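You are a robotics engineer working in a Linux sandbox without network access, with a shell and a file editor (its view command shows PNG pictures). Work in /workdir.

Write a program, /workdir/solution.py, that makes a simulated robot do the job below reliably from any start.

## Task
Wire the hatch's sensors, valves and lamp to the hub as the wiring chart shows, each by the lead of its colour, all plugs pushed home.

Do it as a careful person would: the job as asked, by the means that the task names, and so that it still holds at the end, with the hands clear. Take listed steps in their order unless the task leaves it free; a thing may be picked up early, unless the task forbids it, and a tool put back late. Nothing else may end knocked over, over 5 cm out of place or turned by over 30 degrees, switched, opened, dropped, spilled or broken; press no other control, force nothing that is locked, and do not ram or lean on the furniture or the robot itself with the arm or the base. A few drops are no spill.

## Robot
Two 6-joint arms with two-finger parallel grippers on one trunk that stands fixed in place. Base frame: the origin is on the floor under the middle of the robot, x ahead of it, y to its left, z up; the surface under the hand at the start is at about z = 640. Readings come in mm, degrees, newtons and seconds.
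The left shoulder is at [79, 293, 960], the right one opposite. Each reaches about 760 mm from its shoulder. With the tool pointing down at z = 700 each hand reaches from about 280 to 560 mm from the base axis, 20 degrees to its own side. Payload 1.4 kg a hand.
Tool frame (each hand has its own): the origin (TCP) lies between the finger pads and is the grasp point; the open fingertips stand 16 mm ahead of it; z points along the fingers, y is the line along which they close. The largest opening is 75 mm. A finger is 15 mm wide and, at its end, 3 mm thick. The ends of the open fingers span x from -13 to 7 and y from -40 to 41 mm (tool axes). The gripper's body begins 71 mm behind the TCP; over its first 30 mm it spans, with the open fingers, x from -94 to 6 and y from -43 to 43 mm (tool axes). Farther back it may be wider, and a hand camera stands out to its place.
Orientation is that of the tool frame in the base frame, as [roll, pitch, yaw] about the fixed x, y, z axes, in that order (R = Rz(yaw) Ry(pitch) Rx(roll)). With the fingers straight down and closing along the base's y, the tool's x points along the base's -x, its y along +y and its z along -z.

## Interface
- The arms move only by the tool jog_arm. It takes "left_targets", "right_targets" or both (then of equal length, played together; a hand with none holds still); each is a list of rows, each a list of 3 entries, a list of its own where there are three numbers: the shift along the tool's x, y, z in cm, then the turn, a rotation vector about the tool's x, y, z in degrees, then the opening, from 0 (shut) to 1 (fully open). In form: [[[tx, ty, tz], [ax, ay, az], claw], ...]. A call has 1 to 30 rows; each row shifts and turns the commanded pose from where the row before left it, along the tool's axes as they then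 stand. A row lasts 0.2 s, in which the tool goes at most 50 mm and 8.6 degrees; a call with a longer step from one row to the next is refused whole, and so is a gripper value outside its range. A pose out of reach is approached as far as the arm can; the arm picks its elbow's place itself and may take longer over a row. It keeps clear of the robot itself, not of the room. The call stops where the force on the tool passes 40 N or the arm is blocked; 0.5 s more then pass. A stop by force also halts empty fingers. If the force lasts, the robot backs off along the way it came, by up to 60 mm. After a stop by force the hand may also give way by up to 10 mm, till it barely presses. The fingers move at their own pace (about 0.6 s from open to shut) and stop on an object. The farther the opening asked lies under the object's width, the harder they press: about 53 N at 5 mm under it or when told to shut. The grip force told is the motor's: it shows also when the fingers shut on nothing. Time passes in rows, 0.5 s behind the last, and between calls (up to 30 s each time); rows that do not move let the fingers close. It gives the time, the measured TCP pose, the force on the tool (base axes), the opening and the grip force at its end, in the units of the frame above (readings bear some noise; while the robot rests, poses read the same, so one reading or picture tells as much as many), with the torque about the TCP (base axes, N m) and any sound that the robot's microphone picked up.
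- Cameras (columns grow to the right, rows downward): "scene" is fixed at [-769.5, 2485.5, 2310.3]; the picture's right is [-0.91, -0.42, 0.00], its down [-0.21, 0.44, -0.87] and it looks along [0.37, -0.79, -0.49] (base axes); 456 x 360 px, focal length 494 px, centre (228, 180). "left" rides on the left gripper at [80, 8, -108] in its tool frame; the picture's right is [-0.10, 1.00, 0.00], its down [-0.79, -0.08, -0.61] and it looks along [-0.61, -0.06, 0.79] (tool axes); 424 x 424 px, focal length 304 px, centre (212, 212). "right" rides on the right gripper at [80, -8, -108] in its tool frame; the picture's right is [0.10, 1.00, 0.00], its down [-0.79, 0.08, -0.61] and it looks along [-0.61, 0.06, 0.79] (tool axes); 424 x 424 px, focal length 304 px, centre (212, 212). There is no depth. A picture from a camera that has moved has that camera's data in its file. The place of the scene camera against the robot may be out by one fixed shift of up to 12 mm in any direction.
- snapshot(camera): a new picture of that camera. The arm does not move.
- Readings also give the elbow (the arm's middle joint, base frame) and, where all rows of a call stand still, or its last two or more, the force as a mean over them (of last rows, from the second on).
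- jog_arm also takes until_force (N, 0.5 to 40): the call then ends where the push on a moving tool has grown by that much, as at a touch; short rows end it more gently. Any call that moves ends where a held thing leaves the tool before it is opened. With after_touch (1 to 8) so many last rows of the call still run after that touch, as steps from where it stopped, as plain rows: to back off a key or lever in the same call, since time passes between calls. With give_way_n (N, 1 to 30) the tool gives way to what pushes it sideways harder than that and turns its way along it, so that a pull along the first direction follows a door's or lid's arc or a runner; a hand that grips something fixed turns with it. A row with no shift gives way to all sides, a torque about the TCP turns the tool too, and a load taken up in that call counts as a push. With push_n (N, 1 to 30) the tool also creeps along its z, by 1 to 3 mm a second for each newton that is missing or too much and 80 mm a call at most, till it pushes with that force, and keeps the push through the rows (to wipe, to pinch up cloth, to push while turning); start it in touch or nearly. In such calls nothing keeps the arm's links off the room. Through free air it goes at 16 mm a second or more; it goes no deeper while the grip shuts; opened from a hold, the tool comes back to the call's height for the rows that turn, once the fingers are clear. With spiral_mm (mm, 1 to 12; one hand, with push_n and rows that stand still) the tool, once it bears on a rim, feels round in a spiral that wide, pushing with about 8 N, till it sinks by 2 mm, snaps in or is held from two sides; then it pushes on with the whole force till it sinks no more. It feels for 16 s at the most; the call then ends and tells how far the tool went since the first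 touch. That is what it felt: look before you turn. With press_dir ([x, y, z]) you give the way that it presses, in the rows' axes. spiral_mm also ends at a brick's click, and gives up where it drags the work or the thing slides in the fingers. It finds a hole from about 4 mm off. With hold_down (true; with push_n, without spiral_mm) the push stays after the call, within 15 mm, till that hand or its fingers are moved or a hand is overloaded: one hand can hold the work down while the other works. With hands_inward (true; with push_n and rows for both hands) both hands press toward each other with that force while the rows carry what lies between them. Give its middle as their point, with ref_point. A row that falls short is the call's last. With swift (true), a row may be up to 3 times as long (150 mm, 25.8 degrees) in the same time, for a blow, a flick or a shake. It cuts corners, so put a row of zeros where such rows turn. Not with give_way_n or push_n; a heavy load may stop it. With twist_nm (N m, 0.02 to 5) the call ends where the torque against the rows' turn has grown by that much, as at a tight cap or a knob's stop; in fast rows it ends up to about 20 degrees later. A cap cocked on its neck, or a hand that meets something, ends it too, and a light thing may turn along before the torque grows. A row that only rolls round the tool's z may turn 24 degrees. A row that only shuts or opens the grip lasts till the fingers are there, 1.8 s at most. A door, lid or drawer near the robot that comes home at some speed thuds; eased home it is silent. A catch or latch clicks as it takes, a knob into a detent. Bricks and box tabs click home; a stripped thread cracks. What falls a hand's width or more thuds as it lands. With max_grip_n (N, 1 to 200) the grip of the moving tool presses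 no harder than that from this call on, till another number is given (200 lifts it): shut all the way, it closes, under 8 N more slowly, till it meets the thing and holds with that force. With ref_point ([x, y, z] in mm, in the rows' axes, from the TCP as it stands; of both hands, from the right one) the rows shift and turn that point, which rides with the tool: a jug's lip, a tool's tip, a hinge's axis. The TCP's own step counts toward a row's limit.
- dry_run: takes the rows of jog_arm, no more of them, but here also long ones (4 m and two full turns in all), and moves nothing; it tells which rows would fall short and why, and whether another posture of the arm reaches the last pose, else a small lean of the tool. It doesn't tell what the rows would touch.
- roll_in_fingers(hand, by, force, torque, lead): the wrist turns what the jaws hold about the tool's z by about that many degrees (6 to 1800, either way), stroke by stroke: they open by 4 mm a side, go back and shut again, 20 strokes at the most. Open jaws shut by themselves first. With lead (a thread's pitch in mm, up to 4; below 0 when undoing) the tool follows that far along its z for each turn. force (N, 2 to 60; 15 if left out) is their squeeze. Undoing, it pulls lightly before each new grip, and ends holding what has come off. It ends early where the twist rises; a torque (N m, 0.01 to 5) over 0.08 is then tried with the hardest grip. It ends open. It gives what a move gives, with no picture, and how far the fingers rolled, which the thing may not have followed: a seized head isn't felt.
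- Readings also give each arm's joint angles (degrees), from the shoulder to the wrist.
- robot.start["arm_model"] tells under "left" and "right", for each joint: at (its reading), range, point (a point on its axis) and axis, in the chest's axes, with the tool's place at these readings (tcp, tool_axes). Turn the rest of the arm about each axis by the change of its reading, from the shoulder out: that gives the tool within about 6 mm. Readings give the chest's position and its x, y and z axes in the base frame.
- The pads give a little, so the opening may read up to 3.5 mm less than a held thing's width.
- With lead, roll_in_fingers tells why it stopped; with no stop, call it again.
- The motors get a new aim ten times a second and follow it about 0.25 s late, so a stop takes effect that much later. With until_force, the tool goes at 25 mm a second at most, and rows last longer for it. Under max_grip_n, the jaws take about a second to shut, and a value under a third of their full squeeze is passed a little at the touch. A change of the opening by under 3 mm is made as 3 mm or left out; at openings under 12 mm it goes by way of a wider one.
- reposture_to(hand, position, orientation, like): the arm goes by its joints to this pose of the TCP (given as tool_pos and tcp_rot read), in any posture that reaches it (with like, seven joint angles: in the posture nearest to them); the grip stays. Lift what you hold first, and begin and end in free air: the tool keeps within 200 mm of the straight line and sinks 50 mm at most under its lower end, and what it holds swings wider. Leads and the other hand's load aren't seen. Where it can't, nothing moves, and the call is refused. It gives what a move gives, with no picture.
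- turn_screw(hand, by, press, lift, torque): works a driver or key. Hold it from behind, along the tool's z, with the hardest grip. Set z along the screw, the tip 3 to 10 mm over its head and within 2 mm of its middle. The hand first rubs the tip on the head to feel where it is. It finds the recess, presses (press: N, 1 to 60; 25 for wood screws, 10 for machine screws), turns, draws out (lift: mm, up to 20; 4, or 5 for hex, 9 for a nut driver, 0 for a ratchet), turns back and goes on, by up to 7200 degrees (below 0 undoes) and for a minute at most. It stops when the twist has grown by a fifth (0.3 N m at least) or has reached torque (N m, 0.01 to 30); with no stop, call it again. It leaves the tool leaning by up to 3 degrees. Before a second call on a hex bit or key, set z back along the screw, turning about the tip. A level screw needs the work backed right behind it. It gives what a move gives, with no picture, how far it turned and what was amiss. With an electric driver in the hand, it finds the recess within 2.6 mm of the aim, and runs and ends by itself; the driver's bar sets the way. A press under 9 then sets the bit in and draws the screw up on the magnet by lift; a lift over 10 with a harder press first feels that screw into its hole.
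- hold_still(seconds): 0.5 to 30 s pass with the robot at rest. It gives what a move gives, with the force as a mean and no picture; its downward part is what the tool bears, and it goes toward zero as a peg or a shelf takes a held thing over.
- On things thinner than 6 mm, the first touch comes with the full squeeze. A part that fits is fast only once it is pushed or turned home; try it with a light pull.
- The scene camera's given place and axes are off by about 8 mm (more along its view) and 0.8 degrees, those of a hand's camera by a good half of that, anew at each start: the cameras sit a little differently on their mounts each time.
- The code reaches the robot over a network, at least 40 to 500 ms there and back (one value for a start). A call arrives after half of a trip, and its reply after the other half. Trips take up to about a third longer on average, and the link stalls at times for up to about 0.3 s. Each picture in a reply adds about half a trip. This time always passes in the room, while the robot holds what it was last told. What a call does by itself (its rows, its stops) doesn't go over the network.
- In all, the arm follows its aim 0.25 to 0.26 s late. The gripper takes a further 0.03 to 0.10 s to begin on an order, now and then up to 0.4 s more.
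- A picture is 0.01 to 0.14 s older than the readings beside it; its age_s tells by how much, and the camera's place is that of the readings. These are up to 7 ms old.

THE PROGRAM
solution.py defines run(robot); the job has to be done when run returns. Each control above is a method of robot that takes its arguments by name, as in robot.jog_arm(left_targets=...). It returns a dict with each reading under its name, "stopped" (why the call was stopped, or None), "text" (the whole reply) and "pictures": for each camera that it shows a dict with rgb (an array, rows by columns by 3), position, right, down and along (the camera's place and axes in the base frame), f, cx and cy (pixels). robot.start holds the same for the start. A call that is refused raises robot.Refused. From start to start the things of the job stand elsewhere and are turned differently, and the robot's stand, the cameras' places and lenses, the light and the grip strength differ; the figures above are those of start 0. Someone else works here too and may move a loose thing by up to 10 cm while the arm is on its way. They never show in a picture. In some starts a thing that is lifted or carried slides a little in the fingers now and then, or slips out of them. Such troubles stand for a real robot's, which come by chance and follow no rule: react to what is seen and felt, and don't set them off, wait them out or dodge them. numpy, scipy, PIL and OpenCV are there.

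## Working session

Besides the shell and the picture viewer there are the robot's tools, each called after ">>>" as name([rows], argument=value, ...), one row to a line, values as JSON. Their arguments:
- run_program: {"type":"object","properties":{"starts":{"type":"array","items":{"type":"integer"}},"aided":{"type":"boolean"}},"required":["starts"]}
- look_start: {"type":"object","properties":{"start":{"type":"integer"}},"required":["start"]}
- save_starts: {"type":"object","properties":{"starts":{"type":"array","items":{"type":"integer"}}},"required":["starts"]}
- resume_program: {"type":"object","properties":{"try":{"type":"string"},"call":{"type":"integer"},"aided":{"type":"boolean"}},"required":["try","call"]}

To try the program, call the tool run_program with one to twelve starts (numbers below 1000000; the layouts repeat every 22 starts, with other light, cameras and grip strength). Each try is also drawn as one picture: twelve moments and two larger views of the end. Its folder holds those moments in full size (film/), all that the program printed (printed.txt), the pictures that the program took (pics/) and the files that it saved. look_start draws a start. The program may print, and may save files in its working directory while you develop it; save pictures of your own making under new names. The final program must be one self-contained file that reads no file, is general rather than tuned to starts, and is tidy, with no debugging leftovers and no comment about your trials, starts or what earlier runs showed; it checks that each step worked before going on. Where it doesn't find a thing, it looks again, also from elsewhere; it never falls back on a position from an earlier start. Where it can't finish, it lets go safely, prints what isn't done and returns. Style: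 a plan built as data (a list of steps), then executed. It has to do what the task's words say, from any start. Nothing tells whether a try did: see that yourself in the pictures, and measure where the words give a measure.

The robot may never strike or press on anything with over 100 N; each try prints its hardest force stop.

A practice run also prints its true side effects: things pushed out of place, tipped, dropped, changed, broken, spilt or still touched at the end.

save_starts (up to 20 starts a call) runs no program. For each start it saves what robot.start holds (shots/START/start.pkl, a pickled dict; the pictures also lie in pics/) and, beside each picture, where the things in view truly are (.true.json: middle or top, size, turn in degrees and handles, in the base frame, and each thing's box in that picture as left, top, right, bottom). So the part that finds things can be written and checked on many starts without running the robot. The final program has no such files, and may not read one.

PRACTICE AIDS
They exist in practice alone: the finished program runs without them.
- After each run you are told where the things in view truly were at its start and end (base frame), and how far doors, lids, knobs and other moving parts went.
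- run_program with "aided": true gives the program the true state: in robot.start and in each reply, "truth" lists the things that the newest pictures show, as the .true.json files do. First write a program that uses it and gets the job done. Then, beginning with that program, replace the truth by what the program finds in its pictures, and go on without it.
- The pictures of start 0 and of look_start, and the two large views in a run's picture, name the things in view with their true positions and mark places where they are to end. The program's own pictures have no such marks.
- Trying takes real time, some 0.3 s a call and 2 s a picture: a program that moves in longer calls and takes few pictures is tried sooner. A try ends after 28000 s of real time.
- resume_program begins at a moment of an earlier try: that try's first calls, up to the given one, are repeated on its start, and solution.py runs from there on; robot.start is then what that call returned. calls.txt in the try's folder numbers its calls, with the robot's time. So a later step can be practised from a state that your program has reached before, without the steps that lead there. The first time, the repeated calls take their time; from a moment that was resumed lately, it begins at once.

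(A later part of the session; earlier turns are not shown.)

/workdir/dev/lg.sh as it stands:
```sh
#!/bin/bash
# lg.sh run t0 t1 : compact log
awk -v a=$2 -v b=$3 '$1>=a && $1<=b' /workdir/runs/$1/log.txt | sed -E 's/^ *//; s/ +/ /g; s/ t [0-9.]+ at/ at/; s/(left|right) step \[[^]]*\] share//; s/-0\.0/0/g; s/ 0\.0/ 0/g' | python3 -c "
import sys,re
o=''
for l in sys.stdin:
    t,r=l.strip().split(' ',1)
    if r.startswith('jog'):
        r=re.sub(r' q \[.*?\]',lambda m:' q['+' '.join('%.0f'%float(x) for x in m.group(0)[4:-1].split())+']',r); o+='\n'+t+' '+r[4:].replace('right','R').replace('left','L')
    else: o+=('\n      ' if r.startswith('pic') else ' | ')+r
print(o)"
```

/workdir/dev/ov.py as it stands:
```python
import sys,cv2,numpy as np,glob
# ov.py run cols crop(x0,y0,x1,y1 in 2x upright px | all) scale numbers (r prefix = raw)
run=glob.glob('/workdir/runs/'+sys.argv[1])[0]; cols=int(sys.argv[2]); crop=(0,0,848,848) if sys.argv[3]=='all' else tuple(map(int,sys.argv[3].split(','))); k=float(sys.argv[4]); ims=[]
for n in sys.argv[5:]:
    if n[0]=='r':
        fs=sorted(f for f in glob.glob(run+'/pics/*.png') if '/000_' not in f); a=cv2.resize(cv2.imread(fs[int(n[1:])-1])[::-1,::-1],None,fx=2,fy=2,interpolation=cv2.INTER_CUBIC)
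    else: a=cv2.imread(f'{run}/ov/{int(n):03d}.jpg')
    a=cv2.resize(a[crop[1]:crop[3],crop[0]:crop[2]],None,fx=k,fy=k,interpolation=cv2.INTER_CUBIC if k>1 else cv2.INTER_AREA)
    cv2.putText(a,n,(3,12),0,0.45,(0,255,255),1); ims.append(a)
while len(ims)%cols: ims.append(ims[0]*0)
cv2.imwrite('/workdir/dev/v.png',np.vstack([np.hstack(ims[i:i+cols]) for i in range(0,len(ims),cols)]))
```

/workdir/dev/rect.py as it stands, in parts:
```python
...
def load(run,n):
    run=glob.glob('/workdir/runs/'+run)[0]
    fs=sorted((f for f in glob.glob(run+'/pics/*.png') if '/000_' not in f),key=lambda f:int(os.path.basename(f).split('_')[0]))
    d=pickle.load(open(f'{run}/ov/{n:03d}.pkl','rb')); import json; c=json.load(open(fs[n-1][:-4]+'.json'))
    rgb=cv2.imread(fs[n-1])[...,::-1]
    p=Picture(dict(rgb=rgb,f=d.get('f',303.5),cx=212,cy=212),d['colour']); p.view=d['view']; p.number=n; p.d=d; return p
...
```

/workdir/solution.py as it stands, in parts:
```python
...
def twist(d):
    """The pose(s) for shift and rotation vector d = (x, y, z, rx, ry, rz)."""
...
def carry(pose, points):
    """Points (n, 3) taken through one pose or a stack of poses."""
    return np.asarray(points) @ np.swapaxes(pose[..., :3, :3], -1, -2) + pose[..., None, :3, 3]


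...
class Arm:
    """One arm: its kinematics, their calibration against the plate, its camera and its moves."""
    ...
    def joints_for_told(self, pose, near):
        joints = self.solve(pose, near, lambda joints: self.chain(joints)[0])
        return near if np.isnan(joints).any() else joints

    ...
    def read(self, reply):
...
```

```bash
cd /workdir && cat > dev/body2.py <<'EOF'
import pickle,os,sys
os.makedirs('/tmp/fk',exist_ok=True); os.chdir('/tmp/fk')
exec(open('/workdir/src_012/solution.py').read())
from scipy.optimize import least_squares
S=[s for s in pickle.load(open('/workdir/dev/bodyS.pkl','rb')) if abs(s['par'][0])<400 and s['room']>-8]
class R: start=pickle.load(open('/workdir/shots/0/start.pkl','rb'))
A={s:Arm(R(),s,[],{}) for s in ('left','right')}
def links(arm,q):
    turns = twist(np.concatenate([np.zeros(q.shape + (3,)), (q - arm.zero)[..., None] * arm.axes], -1))
    turns[..., :3, 3] = arm.pivots - np.einsum("...ij,...j->...i", turns[..., :3, :3], arm.pivots)
    pose=np.eye(4); out=[]
    for n in range(6):
        pose=pose@turns[n]; out.append(pose[:3,:3]@arm.pivots[n]+pose[:3,3])
    return out
P=np.array([s['P'] for s in S])
Q=np.array([A[s['side']].joints_for_told(s['P'],s['q']) for s in S])
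L=np.array([links(A[s['side']],q) for s,q in zip(S,Q)])
def need(c,r,zb,zt=900):
    dz=np.maximum(np.maximum(zb-c[...,2],c[...,2]-zt),0)
    return np.where(dz<r,np.sqrt(np.maximum(r*r-dz*dz,0)),-(dz-r)*4)-c[...,0]
def model(p,det=False):
    edge,zb=p[:2]; r=p[2:5]; sp=p[5:].reshape(-1,4)
    c=np.concatenate([L[:,3:6],carry(P,sp[:,:3])],1)
    n=edge+need(c,np.r_[r,sp[:,3]],zb)
    return (n.max(1),n.argmax(1)) if det else n.max(1)
p0=np.r_[140,850,45,40,40, 80,0,-115,35, -80,0,-90,30, 0,40,-100,45, 0,-40,-100,45, 0,0,-190,45]
best=None
rng=np.random.default_rng(0)
for k in range(25):
    st=p0+(k>0)*rng.normal(0,12,len(p0))
    r=least_squares(lambda p:np.r_[model(p),(p-p0)*0.02],st,loss='soft_l1',f_scale=3)
    if best is None or r.cost<best.cost: best=r
p=best.x; print(best.cost,p[:5]); print(p[5:].reshape(-1,4))
e,w=model(p,True); print(len(e),np.percentile(e,[0,1,5,25,50,75,95,99,100]),np.bincount(w))
for i in np.argsort(e)[:12].tolist()+np.argsort(e)[-8:].tolist(): print(S[i]['side'],np.array(S[i]['par']),P[i,0,3],e[i].round(),w[i],Q[i])
pickle.dump((P,Q,L,[s['side'] for s in S],[s['par'] for s in S]),open('/workdir/dev/bodyD.pkl','wb'))
EOF
python3 dev/body2.py
```

```text
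11772.45200622483 [174.5 811.9  15.7  33.6  21.7]
[[  82.6   -0.6 -151.2   -0.0]
 [ -67.0    0.3  -67.5   56.1]
 [  -4.2   45.5  -72.0    8.9]
 [ -32.4  -11.6  -48.9   47.0]
 [ -44.6    0.1 -176.8   19.2]]
843 [-50.8 -23.7 -16.1  -4.0  -0.2   4.2  14.5  23.5  79.7] [109   2  12 329 163  58  74  96]
right [-265.5  893.0   22.2    0.7    0.0] 212.0 -51.0 6 [ 14.8 -13.6 136.5  56.4  89.9  -7.4]
right [-206.3  886.9   45.4   30.0    0.0] 226.0 -50.0 6 [ 24.7 -35.5 152.3  34.8  79.8 -18.1]
right [-309.8  892.4   -9.8    0.0    5.9] 220.0 -50.0 6 [ -9.7 -11.8 135.6  56.2  84.1   0.1]
right [-119.0  695.3  -34.4  -28.4    0.0] 201.0 -25.0 3 [ 25.7  48.3 130.2  16.5  65.7  56.9]
left [201.3 664.0  37.7 -31.7   0.0] 192.0 -25.0 3 [  5.5  57.6 131.8  14.8  68.9  38.7]
right [-143.0  664.0  -66.5  -32.1  -12.3] 162.0 -25.0 3 [ 16.5  58.3 144.8  -6.7  59.6  82.0]
right [-338.4  664.0  -42.2  -23.8    0.0] 210.0 -24.0 3 [-25.7  54.3 128.2  20.4  83.4  15.2]
right [-175.3  664.0  -16.9  -30.5  -10.1] 185.0 -24.0 3 [ 23.8  59.8 120.3  29.5  77.5  40.2]
right [-154.4  664.0  -49.9  -25.4    0.0] 205.0 -24.0 3 [ 15.7  52.6 139.0  -0.6  67.0  63.3]
right [-97.0 664.0 -24.5 -32.0   0.0] 189.0 -24.0 3 [ 31.9  59.1 120.0  20.1  63.8  51.9]
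left [  54.5  664.0 -112.4  -34.9   13.6] 279.0 -23.0 0 [ 67.9  69.7  90.0  39.1 122.6 -34.7]
right [-359.0  840.0   -5.0   30.0    0.0] 242.0 -23.0 6 [-21.8 -29.8 161.5  19.4  81.7 -14.7]
right [-110.0  763.0   -6.9    0.0   -7.2] 178.0 24.0 3 [ 51.4  22.4 134.8  29.0  93.8  58.5]
right [-103.3  835.9   -6.5   22.2    0.6] 186.0 25.0 6 [ 62.3  -3.3 141.9  32.6 110.4  67.3]
left [-111.7  792.0 -143.1   30.0    0.0] 224.0 26.0 4 [ 62.5  44.0  87.6  42.9  60.5 -79.1]
right [-398.0  847.8   13.1   30.0    0.0] 188.0 27.0 6 [-52.1 -29.7 157.6  38.4  63.0 -61.9]
left [367.3 763.0 -48.8  30.0   0.0] 235.0 37.0 3 [-34.9   6.1 158.1  12.1  60.2 -82.7]
left [ 66.1 822.5  28.7  30.0  11.5] 205.0 49.0 3 [ 66.9  22.8 116.4  55.3 118.7  96.3]
right [ 32.7 826.5   4.9  30.0   0.0] 194.0 63.0 3 [ 74.9  21.5 116.0  31.3 118.0  67.2]
left [387.5 886.7  99.1   0.0 -11.4] 138.0 80.0 4 [-73.0 -32.0 149.6  57.3  79.8  26.6]
```

```bash
cd /workdir && cat > dev/body3.py <<'EOF'
import pickle,sys,numpy as np
from scipy.optimize import least_squares
np.set_printoptions(precision=1,suppress=True,linewidth=200)
P,Q,L,side,par=pickle.load(open('/workdir/dev/bodyD.pkl','rb')); par=np.array(par)
sg=np.array([1 if s=='left' else -1 for s in side])
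k=(par[:,1]<800)&(par[:,3]>-22); P,Q,L,par,sg=P[k],Q[k],L[k],par[k],sg[k]
def need(c,r,zb,zt):
    dz=np.maximum(np.maximum(zb-c[...,2],c[...,2]-zt),0)
    return np.where(dz<r,np.sqrt(np.maximum(r*r-dz*dz,0)),-(dz-r)*SL)-c[...,0]
SL=3
def model(p,det=False):
    edge=EDGE; zb,zt=p[:2]; r=p[2:6]; sp=p[6:].reshape(-1,4)
    loc=sp[None,:,:3]*np.c_[np.ones(len(sg)),sg,np.ones(len(sg))][:,None]
    c=np.concatenate([L[:,3:6],(L[:,3:4]+L[:,5:6])/2,np.einsum('nij,nkj->nki',P[:,:3,:3],loc)+P[:,None,:3,3]],1)
    n=edge+need(c,np.r_[r,sp[:,3]],zb,zt)
    return (n.max(1),n.argmax(1)) if det else n.max(1)
rng=np.random.default_rng(0)
for EDGE in (130,150):
  for n in (4,5,6):
    p0=np.r_[850,900,45,40,40,40, 85,8,-135,30, -80,0,-90,40, 0,45,-90,35, 0,-45,-90,35, 0,0,-190,45,-40,0,-170,30][:6+4*n]
    best=None
    for k in range(30):
        st=(p0 if best is None or k%2 else best.x)+(k>0)*rng.normal(0,14,len(p0))
        r=least_squares(lambda p:np.r_[model(p),(p-p0)*0.02],st,loss='soft_l1',f_scale=3,max_nfev=60)
        if best is None or r.cost<best.cost: best=r
    p=best.x; print(EDGE,n,round(best.cost),p[:6],*p[6:].reshape(-1,4))
    e,w=model(p,True); print('   ',len(e),np.percentile(e,[0,1,5,25,50,75,95,99,100]),np.bincount(w))
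for i in np.argsort(e)[:8].tolist()+np.argsort(e)[-6:].tolist(): print(sg[i],par[i],P[i,0,3],e[i].round(),w[i],Q[i])
EOF
python3 dev/body3.py
```

```text
130 4 5431 [811.8 827.6  90.8  87.2  68.   71.3] [  86.2    9.2 -121.7   51.2] [-41.6   0.7 -39.3 106.6] [-51.5  57.1 -83.6 -29.8] [-99.9 -75.2 -68.3  23.7]
    768 [-13.5 -11.7  -8.1  -2.8  -0.    2.6   8.6  19.9  70.7] [ 72  40  35  54 313 196   0  58]
130 5 4355 [810.3 826.8  91.3  40.   65.5  67.9] [  88.3    9.2 -121.    49.8] [-74.9 -38.7 -52.8  64.3] [-40.2  15.2 -38.6  94.8] [  2.9 -58.8 -52.1  40.5] [ -35.3    0.  -165.1   64.6]
    768 [-15.9 -12.8  -7.8  -2.    0.1   1.6   7.5  18.2  70.4] [ 76   0  24  22 308 117  71  62  88]
130 6 4311 [810.4 827.1  91.1  36.2  65.4  24.5] [  88.3    9.2 -121.2   49.7] [-74.6 -38.6 -53.1  64.5] [-40.2  15.1 -38.7  94.9] [  2.6 -58.4 -51.9  40.9] [ -35.3   -0.  -165.6   64.4] [ -50.7    7.3 -223.3   71.6]
    768 [-15.9 -12.6  -7.8  -1.9   0.1   1.6   7.5  18.2  70.3] [ 77   0  34   0 309 119  70  61  93   5]
150 4 4337 [802.6 841.7  67.   67.5  45.6  48. ] [  86.8    9.1 -122.2   30. ] [-79.3 -37.6 -57.5  43.2] [-40.6  14.9 -41.9  74.6] [ -0.3 -53.8 -56.3  25.6]
    768 [-20.2 -11.8  -7.7  -1.8  -0.1   2.    8.3  14.5  55.2] [ 59  59  28  66 308 112  72  64]
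150 5 3780 [804.6 840.2  68.3  40.   44.8  44.7] [  84.6    8.9 -121.9   31.9] [-55.2  -0.5 -41.6  82.4] [ -6.9  46.2 -56.1  34. ] [ -0.4 -53.  -56.2  26.4] [ -40.6   -0.5 -173.1   45.2]
    768 [-20.6 -13.7  -8.5  -1.6   0.1   1.5   5.5  14.9  53.5] [ 73   0  21  19 308 155  37  56  99]
150 6 3282 [802.3 840.   68.5  45.6  43.7  44.1] [  85.8    9.  -121.2   30.9] [-78.8 -43.1 -57.2  38.7] [-40.5  15.  -40.8  74.4] [  0.4 -54.4 -56.3  25. ] [ -74.9   -2.4 -103.4   37.8] [ -40.1   -0.3 -173.1   44.8]
    768 [-20.5 -11.1  -6.7  -1.4  -0.1   1.4   7.3  14.2  55.5] [ 74   0  10  17 308 103  70  63  24  99]
-1 [-289.3  755.    -7.     0.    10.1] 254.0 -21.0 4 [ -5.7  19.  144.   16.8  79.9   1.3]
-1 [-381.5  763.   -42.1    8.5    0. ] 253.0 -14.0 4 [-24.4  12.6 147.6  11.7  92.6  17.5]
-1 [128.  664.   71.9  26.9   0. ] 223.0 -13.0 0 [ 68.9  57.1 101.1  -5.1  88.7  -2.6]
-1 [ 46.1 664.   26.4  30.    0. ] 254.0 -13.0 9 [ 64.8  50.8 118.3 -13.4 108.1  34.5]
-1 [108.5 664.  101.2  30.    0. ] 205.0 -12.0 3 [ 67.1  54.4 108.7  -8.6  73.8 -30.3]
1 [372.2 763.  132.    0.  -10.2] 280.0 -12.0 6 [-26.8   7.9 157.5   4.8  92.7 105. ]
-1 [219.5 664.   47.   30.    0. ] 243.0 -12.0 0 [ 72.6  71.7  67.7  13.1 102.5  22.5]
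1 [292.5 763.   40.2   9.3   9.2] 247.0 -11.0 4 [  4.6  13.1 147.5  19.2 103.1  44. ]
1 [394.7 690.  -68.7 -10.7   2.1] 182.0 18.0 4 [ -9.4  37.7 164.3 -21.9 100.9 -78. ]
-1 [-153.5  664.    28.4   14.     0. ] 195.0 18.0 4 [ 47.2  40.6 154.8 -28.6  94.4  18.2]
1 [392.3 720.  -36.3   0.    0. ] 226.0 19.0 4 [-18.3  25.  150.2   4.9  90.  -54.5]
-1 [-158.1  763.    -5.9    0.     0. ] 177.0 20.0 4 [ 40.6  12.7 149.1  18.2  90.   46.5]
1 [367.3 763.  -48.8  30.    0. ] 235.0 28.0 4 [-34.9   6.1 158.1  12.1  60.2 -82.7]
1 [-45.4 664.   42.4   9.2  10.2] 160.0 55.0 4 [ 69.6  57.   98.8  37.   94.8 111.7]
```

```bash
cd /workdir && python3 -c "
import json,numpy as np
c=json.load(open('start0/pics/000_scene.json')); print(c)
import pickle
s=pickle.load(open('shots/0/start.pkl','rb'))['pictures']['scene']
p,r,d,a=[np.array(s[k]) for k in ('position','right','down','along')]
def ray(u,v): return a+r*(u/4+100-s['cx'])/s['f']+d*(v/4+60-s['cy'])/s['f']
def proj(X): X=np.array(X)-p; return ((X@r/(X@a)*s['f']+s['cx']-100)*4,(X@d/(X@a)*s['f']+s['cy']-60)*4)
for z in (840,860,880,900): print(z,proj([60,300,z]))
for z in (850,893):
  for u,v in ((558,600),(724,650),(903,380),(765,362)):
    R=ray(u,v); print(z,(p+R*(z-p[2])/R[2]).round())
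print([proj([135,420,z]) for z in (893,850,830,810)])
"
```

```text
{'position': [-769.5, 2485.5, 2310.3], 'right': [-0.9063, -0.4226, 0.0], 'down': [-0.2056, 0.4409, -0.8737], 'along': [0.3692, -0.7919, -0.4864], 'f': 494.5, 'cx': 228.0, 'cy': 180.0, 'age_s': 0.091}
840 (np.float64(635.4884619152504), np.float64(588.1455264404971))
860 (np.float64(635.9265113644551), np.float64(575.9256312294618))
880 (np.float64(636.3676796544032), np.float64(563.6187323544931))
900 (np.float64(636.8120002125513), np.float64(551.2238973180974))
850 [139. 387. 850.]
850 [-108.  407.  850.]
850 [-108. -479.  850.]
850 [ 123. -448.  850.]
893 [112. 449. 893.]
893 [-127.  468.  893.]
893 [-127. -392.  893.]
893 [  97. -361.  893.]
[(np.float64(551.5244706423886), np.float64(585.373043103803)), (np.float64(551.2160031731324), np.float64(612.279927991513)), (np.float64(551.0741645360969), np.float64(624.6521755045029)), (np.float64(550.9333482213245), np.float64(636.9352482739805))]
```

```bash
cd /workdir && cat > dev/body4.py <<'EOF'
import pickle,sys,numpy as np
from scipy.optimize import least_squares
np.set_printoptions(precision=1,suppress=True,linewidth=200)
P,Q,L,side,par=pickle.load(open('/workdir/dev/bodyD.pkl','rb')); par=np.array(par)
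sg=np.array([1 if s=='left' else -1 for s in side])
def gap(c,edge,zb,zt):
    d=np.stack([c[...,0]-edge,np.maximum(zb-c[...,2],c[...,2]-zt)],-1)
    return np.linalg.norm(np.maximum(d,0),axis=-1)+np.minimum(d.max(-1),0)
def model(p,det=False):
    edge,zb,zt=p[:3]; r=p[3:4]; sp=p[4:].reshape(-1,4)
    loc=sp[None,:,:3]*np.c_[np.ones(len(sg)),sg,np.ones(len(sg))][:,None]
    c=np.concatenate([L[:,3:4],np.einsum('nij,nkj->nki',P[:,:3,:3],loc)+P[:,None,:3,3]],1)
    n=gap(c,edge,zb,zt)-np.r_[r,sp[:,3]]
    return (n.min(1),n.argmin(1)) if det else n.min(1)
rng=np.random.default_rng(0)
for n in (5,6,7):
    p0=np.r_[130,815,860,80, 86,9,-121,51, -41,15,-41,90, 0,-54,-56,45, -79,-43,-57,59, -40,0,-173,65, 0,54,-56,45, 0,0,-150,60][:4+4*n]
    best=None
    for k in range(40):
        st=(p0 if best is None or k%2 else best.x)+(k>0)*rng.normal(0,10,len(p0))
        r=least_squares(lambda p:np.r_[model(p),(p-p0)*0.03],st,loss='soft_l1',f_scale=3,max_nfev=60)
        if best is None or r.cost<best.cost: best=r
    p=best.x.round(); print(n,round(best.cost),p[:4],*p[4:].reshape(-1,4))
    e,w=model(p,True); print('   ',len(e),np.percentile(e,[0,1,5,25,50,75,95,99,100]),np.bincount(w))
for i in np.argsort(e)[:5].tolist()+np.argsort(e)[-6:].tolist(): print(sg[i],par[i],P[i,0,3],e[i].round(),w[i],Q[i])
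EOF
python3 dev/body4.py
```

```text
5 3466 [148. 802. 850.  63.] [  85.    9. -121.   34.] [-45.   8. -31.  84.] [ -0. -54. -55.  28.] [-78. -38. -60.  46.] [ -44.   -0. -177.   47.]
    843 [-28.6 -12.9  -6.5  -2.1  -0.6   0.5   5.1  13.7  51.4] [ 91 333 115  58 127 119]
6 2912 [148. 802. 849.  64.] [  84.    9. -121.   34.] [-7. -5. 10. 57.] [ -4. -51. -52.  31.] [-78. -38. -61.  45.] [ -44.    0. -176.   46.] [-42.  17. -39.  74.]
    843 [-28.1 -12.   -5.4  -1.3   0.3   1.4   5.    8.8  31.5] [ 94 338  26  62 126 116  81]
7 2707 [147. 802. 848.  63.] [  84.    9. -121.   34.] [-42.  17. -39.  75.] [ -3. -51. -52.  32.] [-78. -38. -61.  45.] [ -43.   -0. -174.   47.] [-7. -5. 11. 57.] [ 102.  -14. -246.  -22.]
    843 [-28.1 -11.3  -4.7  -0.5   0.7   2.    5.1   9.9  32.8] [ 48 332  84  65 129 104  25  56]
1 [387.5 886.7  99.1   0.  -11.4] 138.0 -28.0 6 [-73.  -32.  149.6  57.3  79.8  26.6]
1 [367.3 763.  -48.8  30.    0. ] 235.0 -27.0 1 [-34.9   6.1 158.1  12.1  60.2 -82.7]
-1 [-378.2  889.5   46.8    0.     7.7] 155.0 -25.0 6 [-23.4 -21.5 143.2  65.5  87.4 -70.4]
1 [392.3 720.  -36.3   0.    0. ] 226.0 -17.0 1 [-18.3  25.  150.2   4.9  90.  -54.5]
1 [394.7 690.  -68.7 -10.7   2.1] 182.0 -17.0 1 [ -9.4  37.7 164.3 -21.9 100.9 -78. ]
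1 [372.2 763.  132.    0.  -10.2] 280.0 12.0 2 [-26.8   7.9 157.5   4.8  92.7 105. ]
-1 [-100.4  664.   130.8   13.5    2.4] 212.0 14.0 4 [ 53.3  42.4 137.6  -0.6  76.3 -77.1]
-1 [-265.5  893.    22.2    0.7    0. ] 212.0 21.0 6 [ 14.8 -13.6 136.5  56.4  89.9  -7.4]
-1 [-359.  840.   -5.   30.    0.] 242.0 21.0 1 [-21.8 -29.8 161.5  19.4  81.7 -14.7]
-1 [-309.8  892.4   -9.8    0.     5.9] 220.0 31.0 6 [ -9.7 -11.8 135.6  56.2  84.1   0.1]
-1 [-206.3  886.9   45.4   30.     0. ] 226.0 33.0 6 [ 24.7 -35.5 152.3  34.8  79.8 -18.1]
```

```bash
cd /workdir && dev/ev.sh 012_start{16,35,18,19,22,27,29,31,32,34} | sed -E 's/ E\([^)]*\)(( [0-9-]+\/-?[0-9]+){1,2}\* S-?[0-9.]+)$//' | grep -E "==|<|E\(|RELAY|dry" | cut -c1-250
```

```text
== 012_start16
 <CHART 13 --6542215364> <CHART 14 -36542215364> <CHART 15 -3654-215364> <CHART 16 136542215364>
94 orange gate sensor right (35,236,6|90) t0 <shift [6.4 -4.2 3.5 -0.0 1.0 0.0]> <shift [3.0 2.3 -1.9 0.0 0.1 -0.3]>
267 purple gate valve right (-1,-236,6|-90) t10 E(-6.3,0.5,-0.0) 16/2 15/-1* S0.5 <plate moved [1.2 -0.3 0.2]> <seek plate True>
378 purple P3 right (-0,222,6|78) t0 E(-9.9,-1.1,-1.6)
622 yellow P2 left (-45,-157,6|-86) t0 E(-10.0,3.3,-1.9)
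961 red signal lamp right (-109,-305,6|-90) t0 E(-5.8,0.1,-0.2) 17/2 17/2 22/2* S0.5
1075 red P5 right (-112,134,6|91) t0 <clutter [70.5]> <aside [18.0 0.0] 122.38>
1106 red P5 right (-111,146,6|95) t0 <clutter [80.2]> <aside [18.0 0.0] 81.84>
1140 red P5 right (-115,151,6|103) t0 <clutter [48.4]> <aside [18.0 0.0] 27.39>
1173 red P5 right (-117,151,6|107) t0 <clutter [48.7]>
1272 green rack sensor left (-145,305,6|90) t-15 E(-5.9,-0.1,0.0) 17/4 16/-1* S0.0 dry
1374 RELAY green P4 right (-145,-236,6|-90) t0 False (8,-169,6|-75) <TROUBLE the right arm stopped: out of reach> dry
1388 green P4 left (-148,-195,6|-98) t20 <TROUBLE the left arm stopped: out of reach> dry
1409 green P4 left (-147,-195,6|-98) t20 E(-11.8,-2.3,-3.2) <TROUBLE the green plug does not line up with its socket>
1680 green P4 right (53,-130,6|-21) t0 E(-9.6,-2.3,-2.4) E(-5.6,-0.0,0.4) 17/6 16/2* S1.0 S1.0 S0.5 S0.5 S0.5 S0.0 S0.5 S0.5 S1.0 S0.5 S1.0 S1.0 S1.0
== 012_start35
 <CHART 13 136542215364>
153 orange P1 right (37,-282,6|-79) t0 <shift [0.6 -2.2 3.4 0.4 0.1 -0.4]>
232 purple gate valve right (-1,-236,6|-90) t15 E(-6.2,0.4,-0.2) 14/-0 18/1* S1.0 <plate moved [-0.7 -1.2 -0.0]> <seek plate True>
521 yellow P2 left (-45,-160,6|-86) t0 E(-9.4,2.3,-1.4)
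847 red signal lamp right (-110,-305,6|-90) t15 E(-9.3,-0.0,0.2) E(-8.4,-0.3,-0.3)
1033 red P5 right (-111,133,6|89) t0 <clutter [65.3]> <aside [18.0 0.0] 112.73>
1065 red P5 right (-108,144,6|92) t0 <clutter [69.3]> <aside [18.0 0.0] 76.17>
1096 red P5 right (-109,149,6|96) t0 <clutter [68.0]> <aside [18.0 0.0] 44.76>
1129 red P5 right (-109,153,6|103) t5 <clutter [35.7]>
1225 green rack sensor left (-145,306,6|91) t-5 E(-6.9,-0.2,0.5) 19/6 19/-0* S0.0 dry
1326 RELAY green P4 right (-145,-235,6|-90) t0 False (8,-169,6|-75) dry
1392 green P4 left (-3,-129,6|-66) t0 <SLID [-3.8 1.9 8.4]> <TROUBLE the green plug has shifted in the fingers>
1447 green P4 left (26,-25,6|-8) t0 E(-5.1,-0.1,0.4) 13/2 16/1* S0.0 S1.0 S0.5 S1.0 S0.5 S1.0 S1.0 S1.0 S1.0 S1.5 S0.5 S1.0 S1.5
== 012_start18
 <CHART 13 --654-215364> <CHART 14 -36542215364> <CHART 15 1-654-215364>
354 purple P3 left (3,228,6|83) t-5 E(-6.9,0.0,0.3) 19/3 20/4 20/2* S0.0
647 blue bolt valve right (-71,-235,6|-90) t5 E(-6.9,-0.2,-0.6) 18/2 19/2 20/2* S0.5
950 red P5 right (-110,134,6|89) t0 <clutter [59.5]> <aside [0.0 14.0] 74.95>
1166 green P4 left (-150,-192,6|-99) t0 E(-9.4,4.2,-5.9) E(-5.7,0.1,0.5) 20/3 14/4* S0.5 S1.0 S1.0 S0.5 S1.0 S0.5 S0.5 S1.0 S1.0 S1.0 S1.0 S1.0 S1.0
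== 012_start19
 <CHART 13 136542215364>
236 purple gate valve left (-1,-236,6|-90) t0 E(-5.5,-0.1,0.2) 16/1 17/2 19/3* S0.5
732 blue P6 left (-76,273,6|87) t0 <SLID [2.1 -0.2 -3.7]> E(-5.2,0.3,0.8) 16/3 18/1 23/3* S0.0
954 red P5 left (-113,138,6|94) t-5 <clutter [54.1]> <aside [18.0 0.0] 78.12>
985 red P5 left (-112,149,6|96) t-5 <clutter [28.9]> <aside [18.0 0.0] 32.24>
1019 red P5 left (-110,152,6|103) t-10 <clutter [34.3]> <aside [18.0 0.0] 28.03>
1234 green P4 left (-149,-192,6|-99) t0 E(-5.9,0.2,0.2) 16/4 18/0* S1.0 S1.5 S1.0 S1.0 S1.0 S0.5 S0.5 S1.5 S1.0 S1.0 S1.0 S1.0 S1.0
== 012_start22
 <CHART 13 136542215364>
972 red P5 right (-112,136,6|90) t0 <clutter [72.0]> <aside [18.0 0.0] 115.06>
1004 red P5 right (-114,145,6|96) t0 <clutter [88.8]> <aside [18.0 0.0] 89.06>
1036 red P5 right (-114,150,6|103) t0 <clutter [56.4]> <aside [18.0 0.0] 25.93>
1069 red P5 right (-114,160,6|106) t0 <clutter [18.0]>
1329 green P4 left (-149,-190,6|-98) t0 E(-6.8,0.2,0.1) 14/0 20/2 25/4* S0.5 S1.0 S0.5 S1.0 S1.5 S1.0 S0.5 S1.0 S1.0 S0.5 S0.5 S1.0 S1.0
== 012_start27
 <CHART 13 136542215364>
68 orange gate sensor right (36,235,6|89) t0 <shift [4.2 -1.9 0.7 0.3 0.5 0.0]>
163 orange P1 right (35,-284,6|-84) t0 E(-6.1,0.2,0.4) 20/4 19/3 24/2* S0.5
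346 purple P3 right (-1,306,6|91) t0 <plate moved [4.0 -0.3 0.2]> <seek plate True>
914 red signal lamp right (-109,-306,6|-90) t0 E(-6.1,0.0,0.3) 18/3 18/2 23/2* S1.0
1027 red P5 right (-110,136,6|90) t0 <clutter [69.7]> <aside [0.0 14.0] 117.57>
1058 red P5 right (-125,133,6|93) t0 <clutter [2.5]> E(-9.6,-0.6,-1.1)
1212 green rack sensor right (-144,306,6|89) t0 E(-6.0,0.1,-0.2) 18/-0 19/2 18/3* S1.0
1348 green P4 right (-148,-188,6|-98) t0 E(-7.3,-0.1,0.2) 19/4 18/0* S0.0 S0.0 S1.0 S1.0 S1.0 S1.0 S1.0 S0.0 S1.5 S1.0 S1.5 S1.0 S1.0
== 012_start29
 <CHART 13 136542215364>
71 orange gate sensor left (36,236,6|90) t-5 <SLID [0.6 0.3 -3.5]>
220 orange P1 left (41,-148,6|-49) t0 <shift [0.1 3.8 0.9 -0.3 0.3 0.0]> E(-5.8,-0.2,1.0) 17/3 18/4* S1.5 <plate moved [2.5 0.4 -0.1]> <seek plate True>
540 yellow door sensor left (-32,234,6|73) t0 E(-8.4,0.5,-1.5)
1140 red P5 right (-125,133,6|90) t0 <clutter [52.8]> <aside [0.0 -32.0] 56.69>
1171 red P5 right (-89,139,6|88) t0 <clutter [0.6]>
1268 green rack sensor left (-145,306,6|89) t0 E(-6.0,0.1,0.2) 18/3 18/3 24/4* S0.0
1376 green P4 left (-151,-193,6|-100) t0 <SLID [1.2 -1.3 -5.2]> E(-5.9,0.1,1.2) 17/2 18/1* S-0.5 S0.5 S1.0 S0.5 S0.5 S1.0 S1.0 S1.0 S2.0 S0.0 S1.5 S1.0 S1.0
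== 012_start31
 <CHART 13 -36542215364> <CHART 14 136542215364>
931 red P5 left (-113,138,6|93) t-15 <clutter [66.0]> <aside [18.0 14.0] 137.71>
1151 green P4 left (-150,-192,6|-99) t0 E(-7.1,0.2,0.4) 18/3 18/0* S0.5 S0.5 S0.0 S0.5 S1.5 S1.0 S0.5 S0.5 S1.0 S1.0 S1.0 S0.5 S1.0
== 012_start32
 <CHART 13 136542215364>
166 orange P1 right (37,-280,6|-79) t0 <shift [0.9 -2.1 3.1 0.3 0.4 -0.4]>
257 purple gate valve right (-2,-236,6|-90) t5 E(-5.7,0.1,0.2) 14/-1 19/4 26/5* S0.5 <plate moved [-1.3 -1.3 -0.1]> <seek plate True>
380 purple P3 left (3,222,6|76) t0 E(-5.6,-0.1,0.3) 18/0 16/2 19/4* S0.5
821 blue P6 right (-75,275,6|85) t-10 E(-8.7,-0.0,0.6) E(-8.8,-0.2,0.3) E(-9.6,-0.4,0.7) <SLID [-0.6 0.2 -6.4]>
1209 red P5 right (-109,135,6|90) t0 <clutter [74.9]> <aside [0.0 14.0] 112.92>
1239 red P5 right (-125,134,6|93) t0 <clutter [1.9]>
1430 green P4 left (-148,-192,6|-99) t0 E(-6.6,0.2,0.6) 20/3 14/0* S0.5 S0.5 S0.5 S1.0 S0.5 S1.0 S1.0 S1.0 S1.0 S1.0 S1.5 S0.5 S1.0
== 012_start34
 <CHART 13 -36542215364> <CHART 14 -36542-15364> <CHART 15 136542215364>
82 orange gate sensor left (36,235,6|89) t-15 E(-8.0,-0.4,-0.2) 15/0 19/2 20/3* S-0.5
479 yellow door sensor left (-32,234,6|78) t-10 E(-5.6,-0.8,0.2) 16/3 15/1 24/2* S0.5
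1027 red P5 right (-113,138,6|93) t0 <clutter [69.3]> <aside [18.0 0.0] 86.59>
1059 red P5 right (-117,151,6|101) t0 <clutter [39.1]> <aside [18.0 0.0] 46.97>
1095 red P5 right (-116,155,6|109) t0 <clutter [15.3]> <aside [18.0 0.0] 34.07>
1126 red P5 right (-116,159,6|110) t0 <clutter [6.9]>
1228 green rack sensor left (-144,306,6|90) t-20 <SLID [-0.6 -0.2 -4.4]>
1350 green P4 right (-147,-195,6|-98) t10 E(-6.1,-0.2,0.2) 20/4 17/0* S0.0 S0.5 S1.0 S1.0 S1.0 S0.5 S1.5 S2.0 S1.0 S0.0 S1.5 S1.5 S1.5
```

```bash
cd /workdir && dev/lg.sh 012_start22 972 1085 | grep -E "pic|NOTE" | cut -c1-170
```

```text
      pic 95  1.00 n 25 | NOTE clutter [72.0] | NOTE aside [18.0 0] 115.06
      pic 96  0.95 n 20 | plug [-113.2 136.3 6.5 0 0 90.4] 1.00 hand [-0.8 -1.0 11.8 0.1 0.2 -0.4]
      pic 97  0.89 n 18 | plug [-113.4 136.1 6.2 0 0 90.5] 1.00 hand [0.0 -0.5 0.8 0 0 -0.3]
      pic 98  0.91 n 23 | CHOSE red hub port 5 right [-113.8 145.2 6.2 0 0 95.8] turn 0
      pic 99  0.90 n 21 | NOTE clutter [88.8] | NOTE aside [18.0 0] 89.06
      pic 100  0.89 n 18 | plug [-115.1 145.2 6.3 0 0 96.1] 1.00 hand [-1.4 -0.5 12.1 0.1 0.3 -0.6]
      pic 101  0.82 n 17 | plug [-114.8 145.4 6.3 0 0.1 95.9] 0.97 hand [-0.5 0.4 0.5 0 -0.2 0]
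      pic 102  0.91 n 22 | CHOSE red hub port 5 right [-114.1 149.7 6.2 0 0 103.0] turn 0
      pic 103  0.95 n 21 | NOTE clutter [56.4] | NOTE aside [18.0 0] 25.93
      pic 104  0.94 n 17 | plug [-114.9 149.7 6.5 0 0 102.9] 1.00 hand [-0.7 -0.7 12.3 0 0.2 -0.4]
      pic 105  0.82 n 17 | plug [-115.4 149.6 6.3 0 0.1 103.0] 0.94 hand [0.4 -2.1 1.6 -0.3 -0.3 -0.6]
      pic 106  0.96 n 23 | CHOSE red hub port 5 right [-114.5 160.0 6.2 0 0 106.2] turn 0
      pic 107  1.00 n 21 | NOTE clutter [18.0]
      pic 108  0.94 n 17 | plug [-115.7 158.1 6.4 0 0 106.6] 1.00 hand [0.1 0 14.0 0 0 -0.1]
      pic 109  0.88 n 17 | plug [-115.2 158.1 6.4 0 0.1 106.1] 0.97 hand [-0.1 -0.4 0.6 -0.2 -0.3 0.4]
```

```bash
cd /workdir && python3 dev/ov.py 012_start22 3 all 0.55 94 95 98 99 103 107
```

```text
(no output)
```

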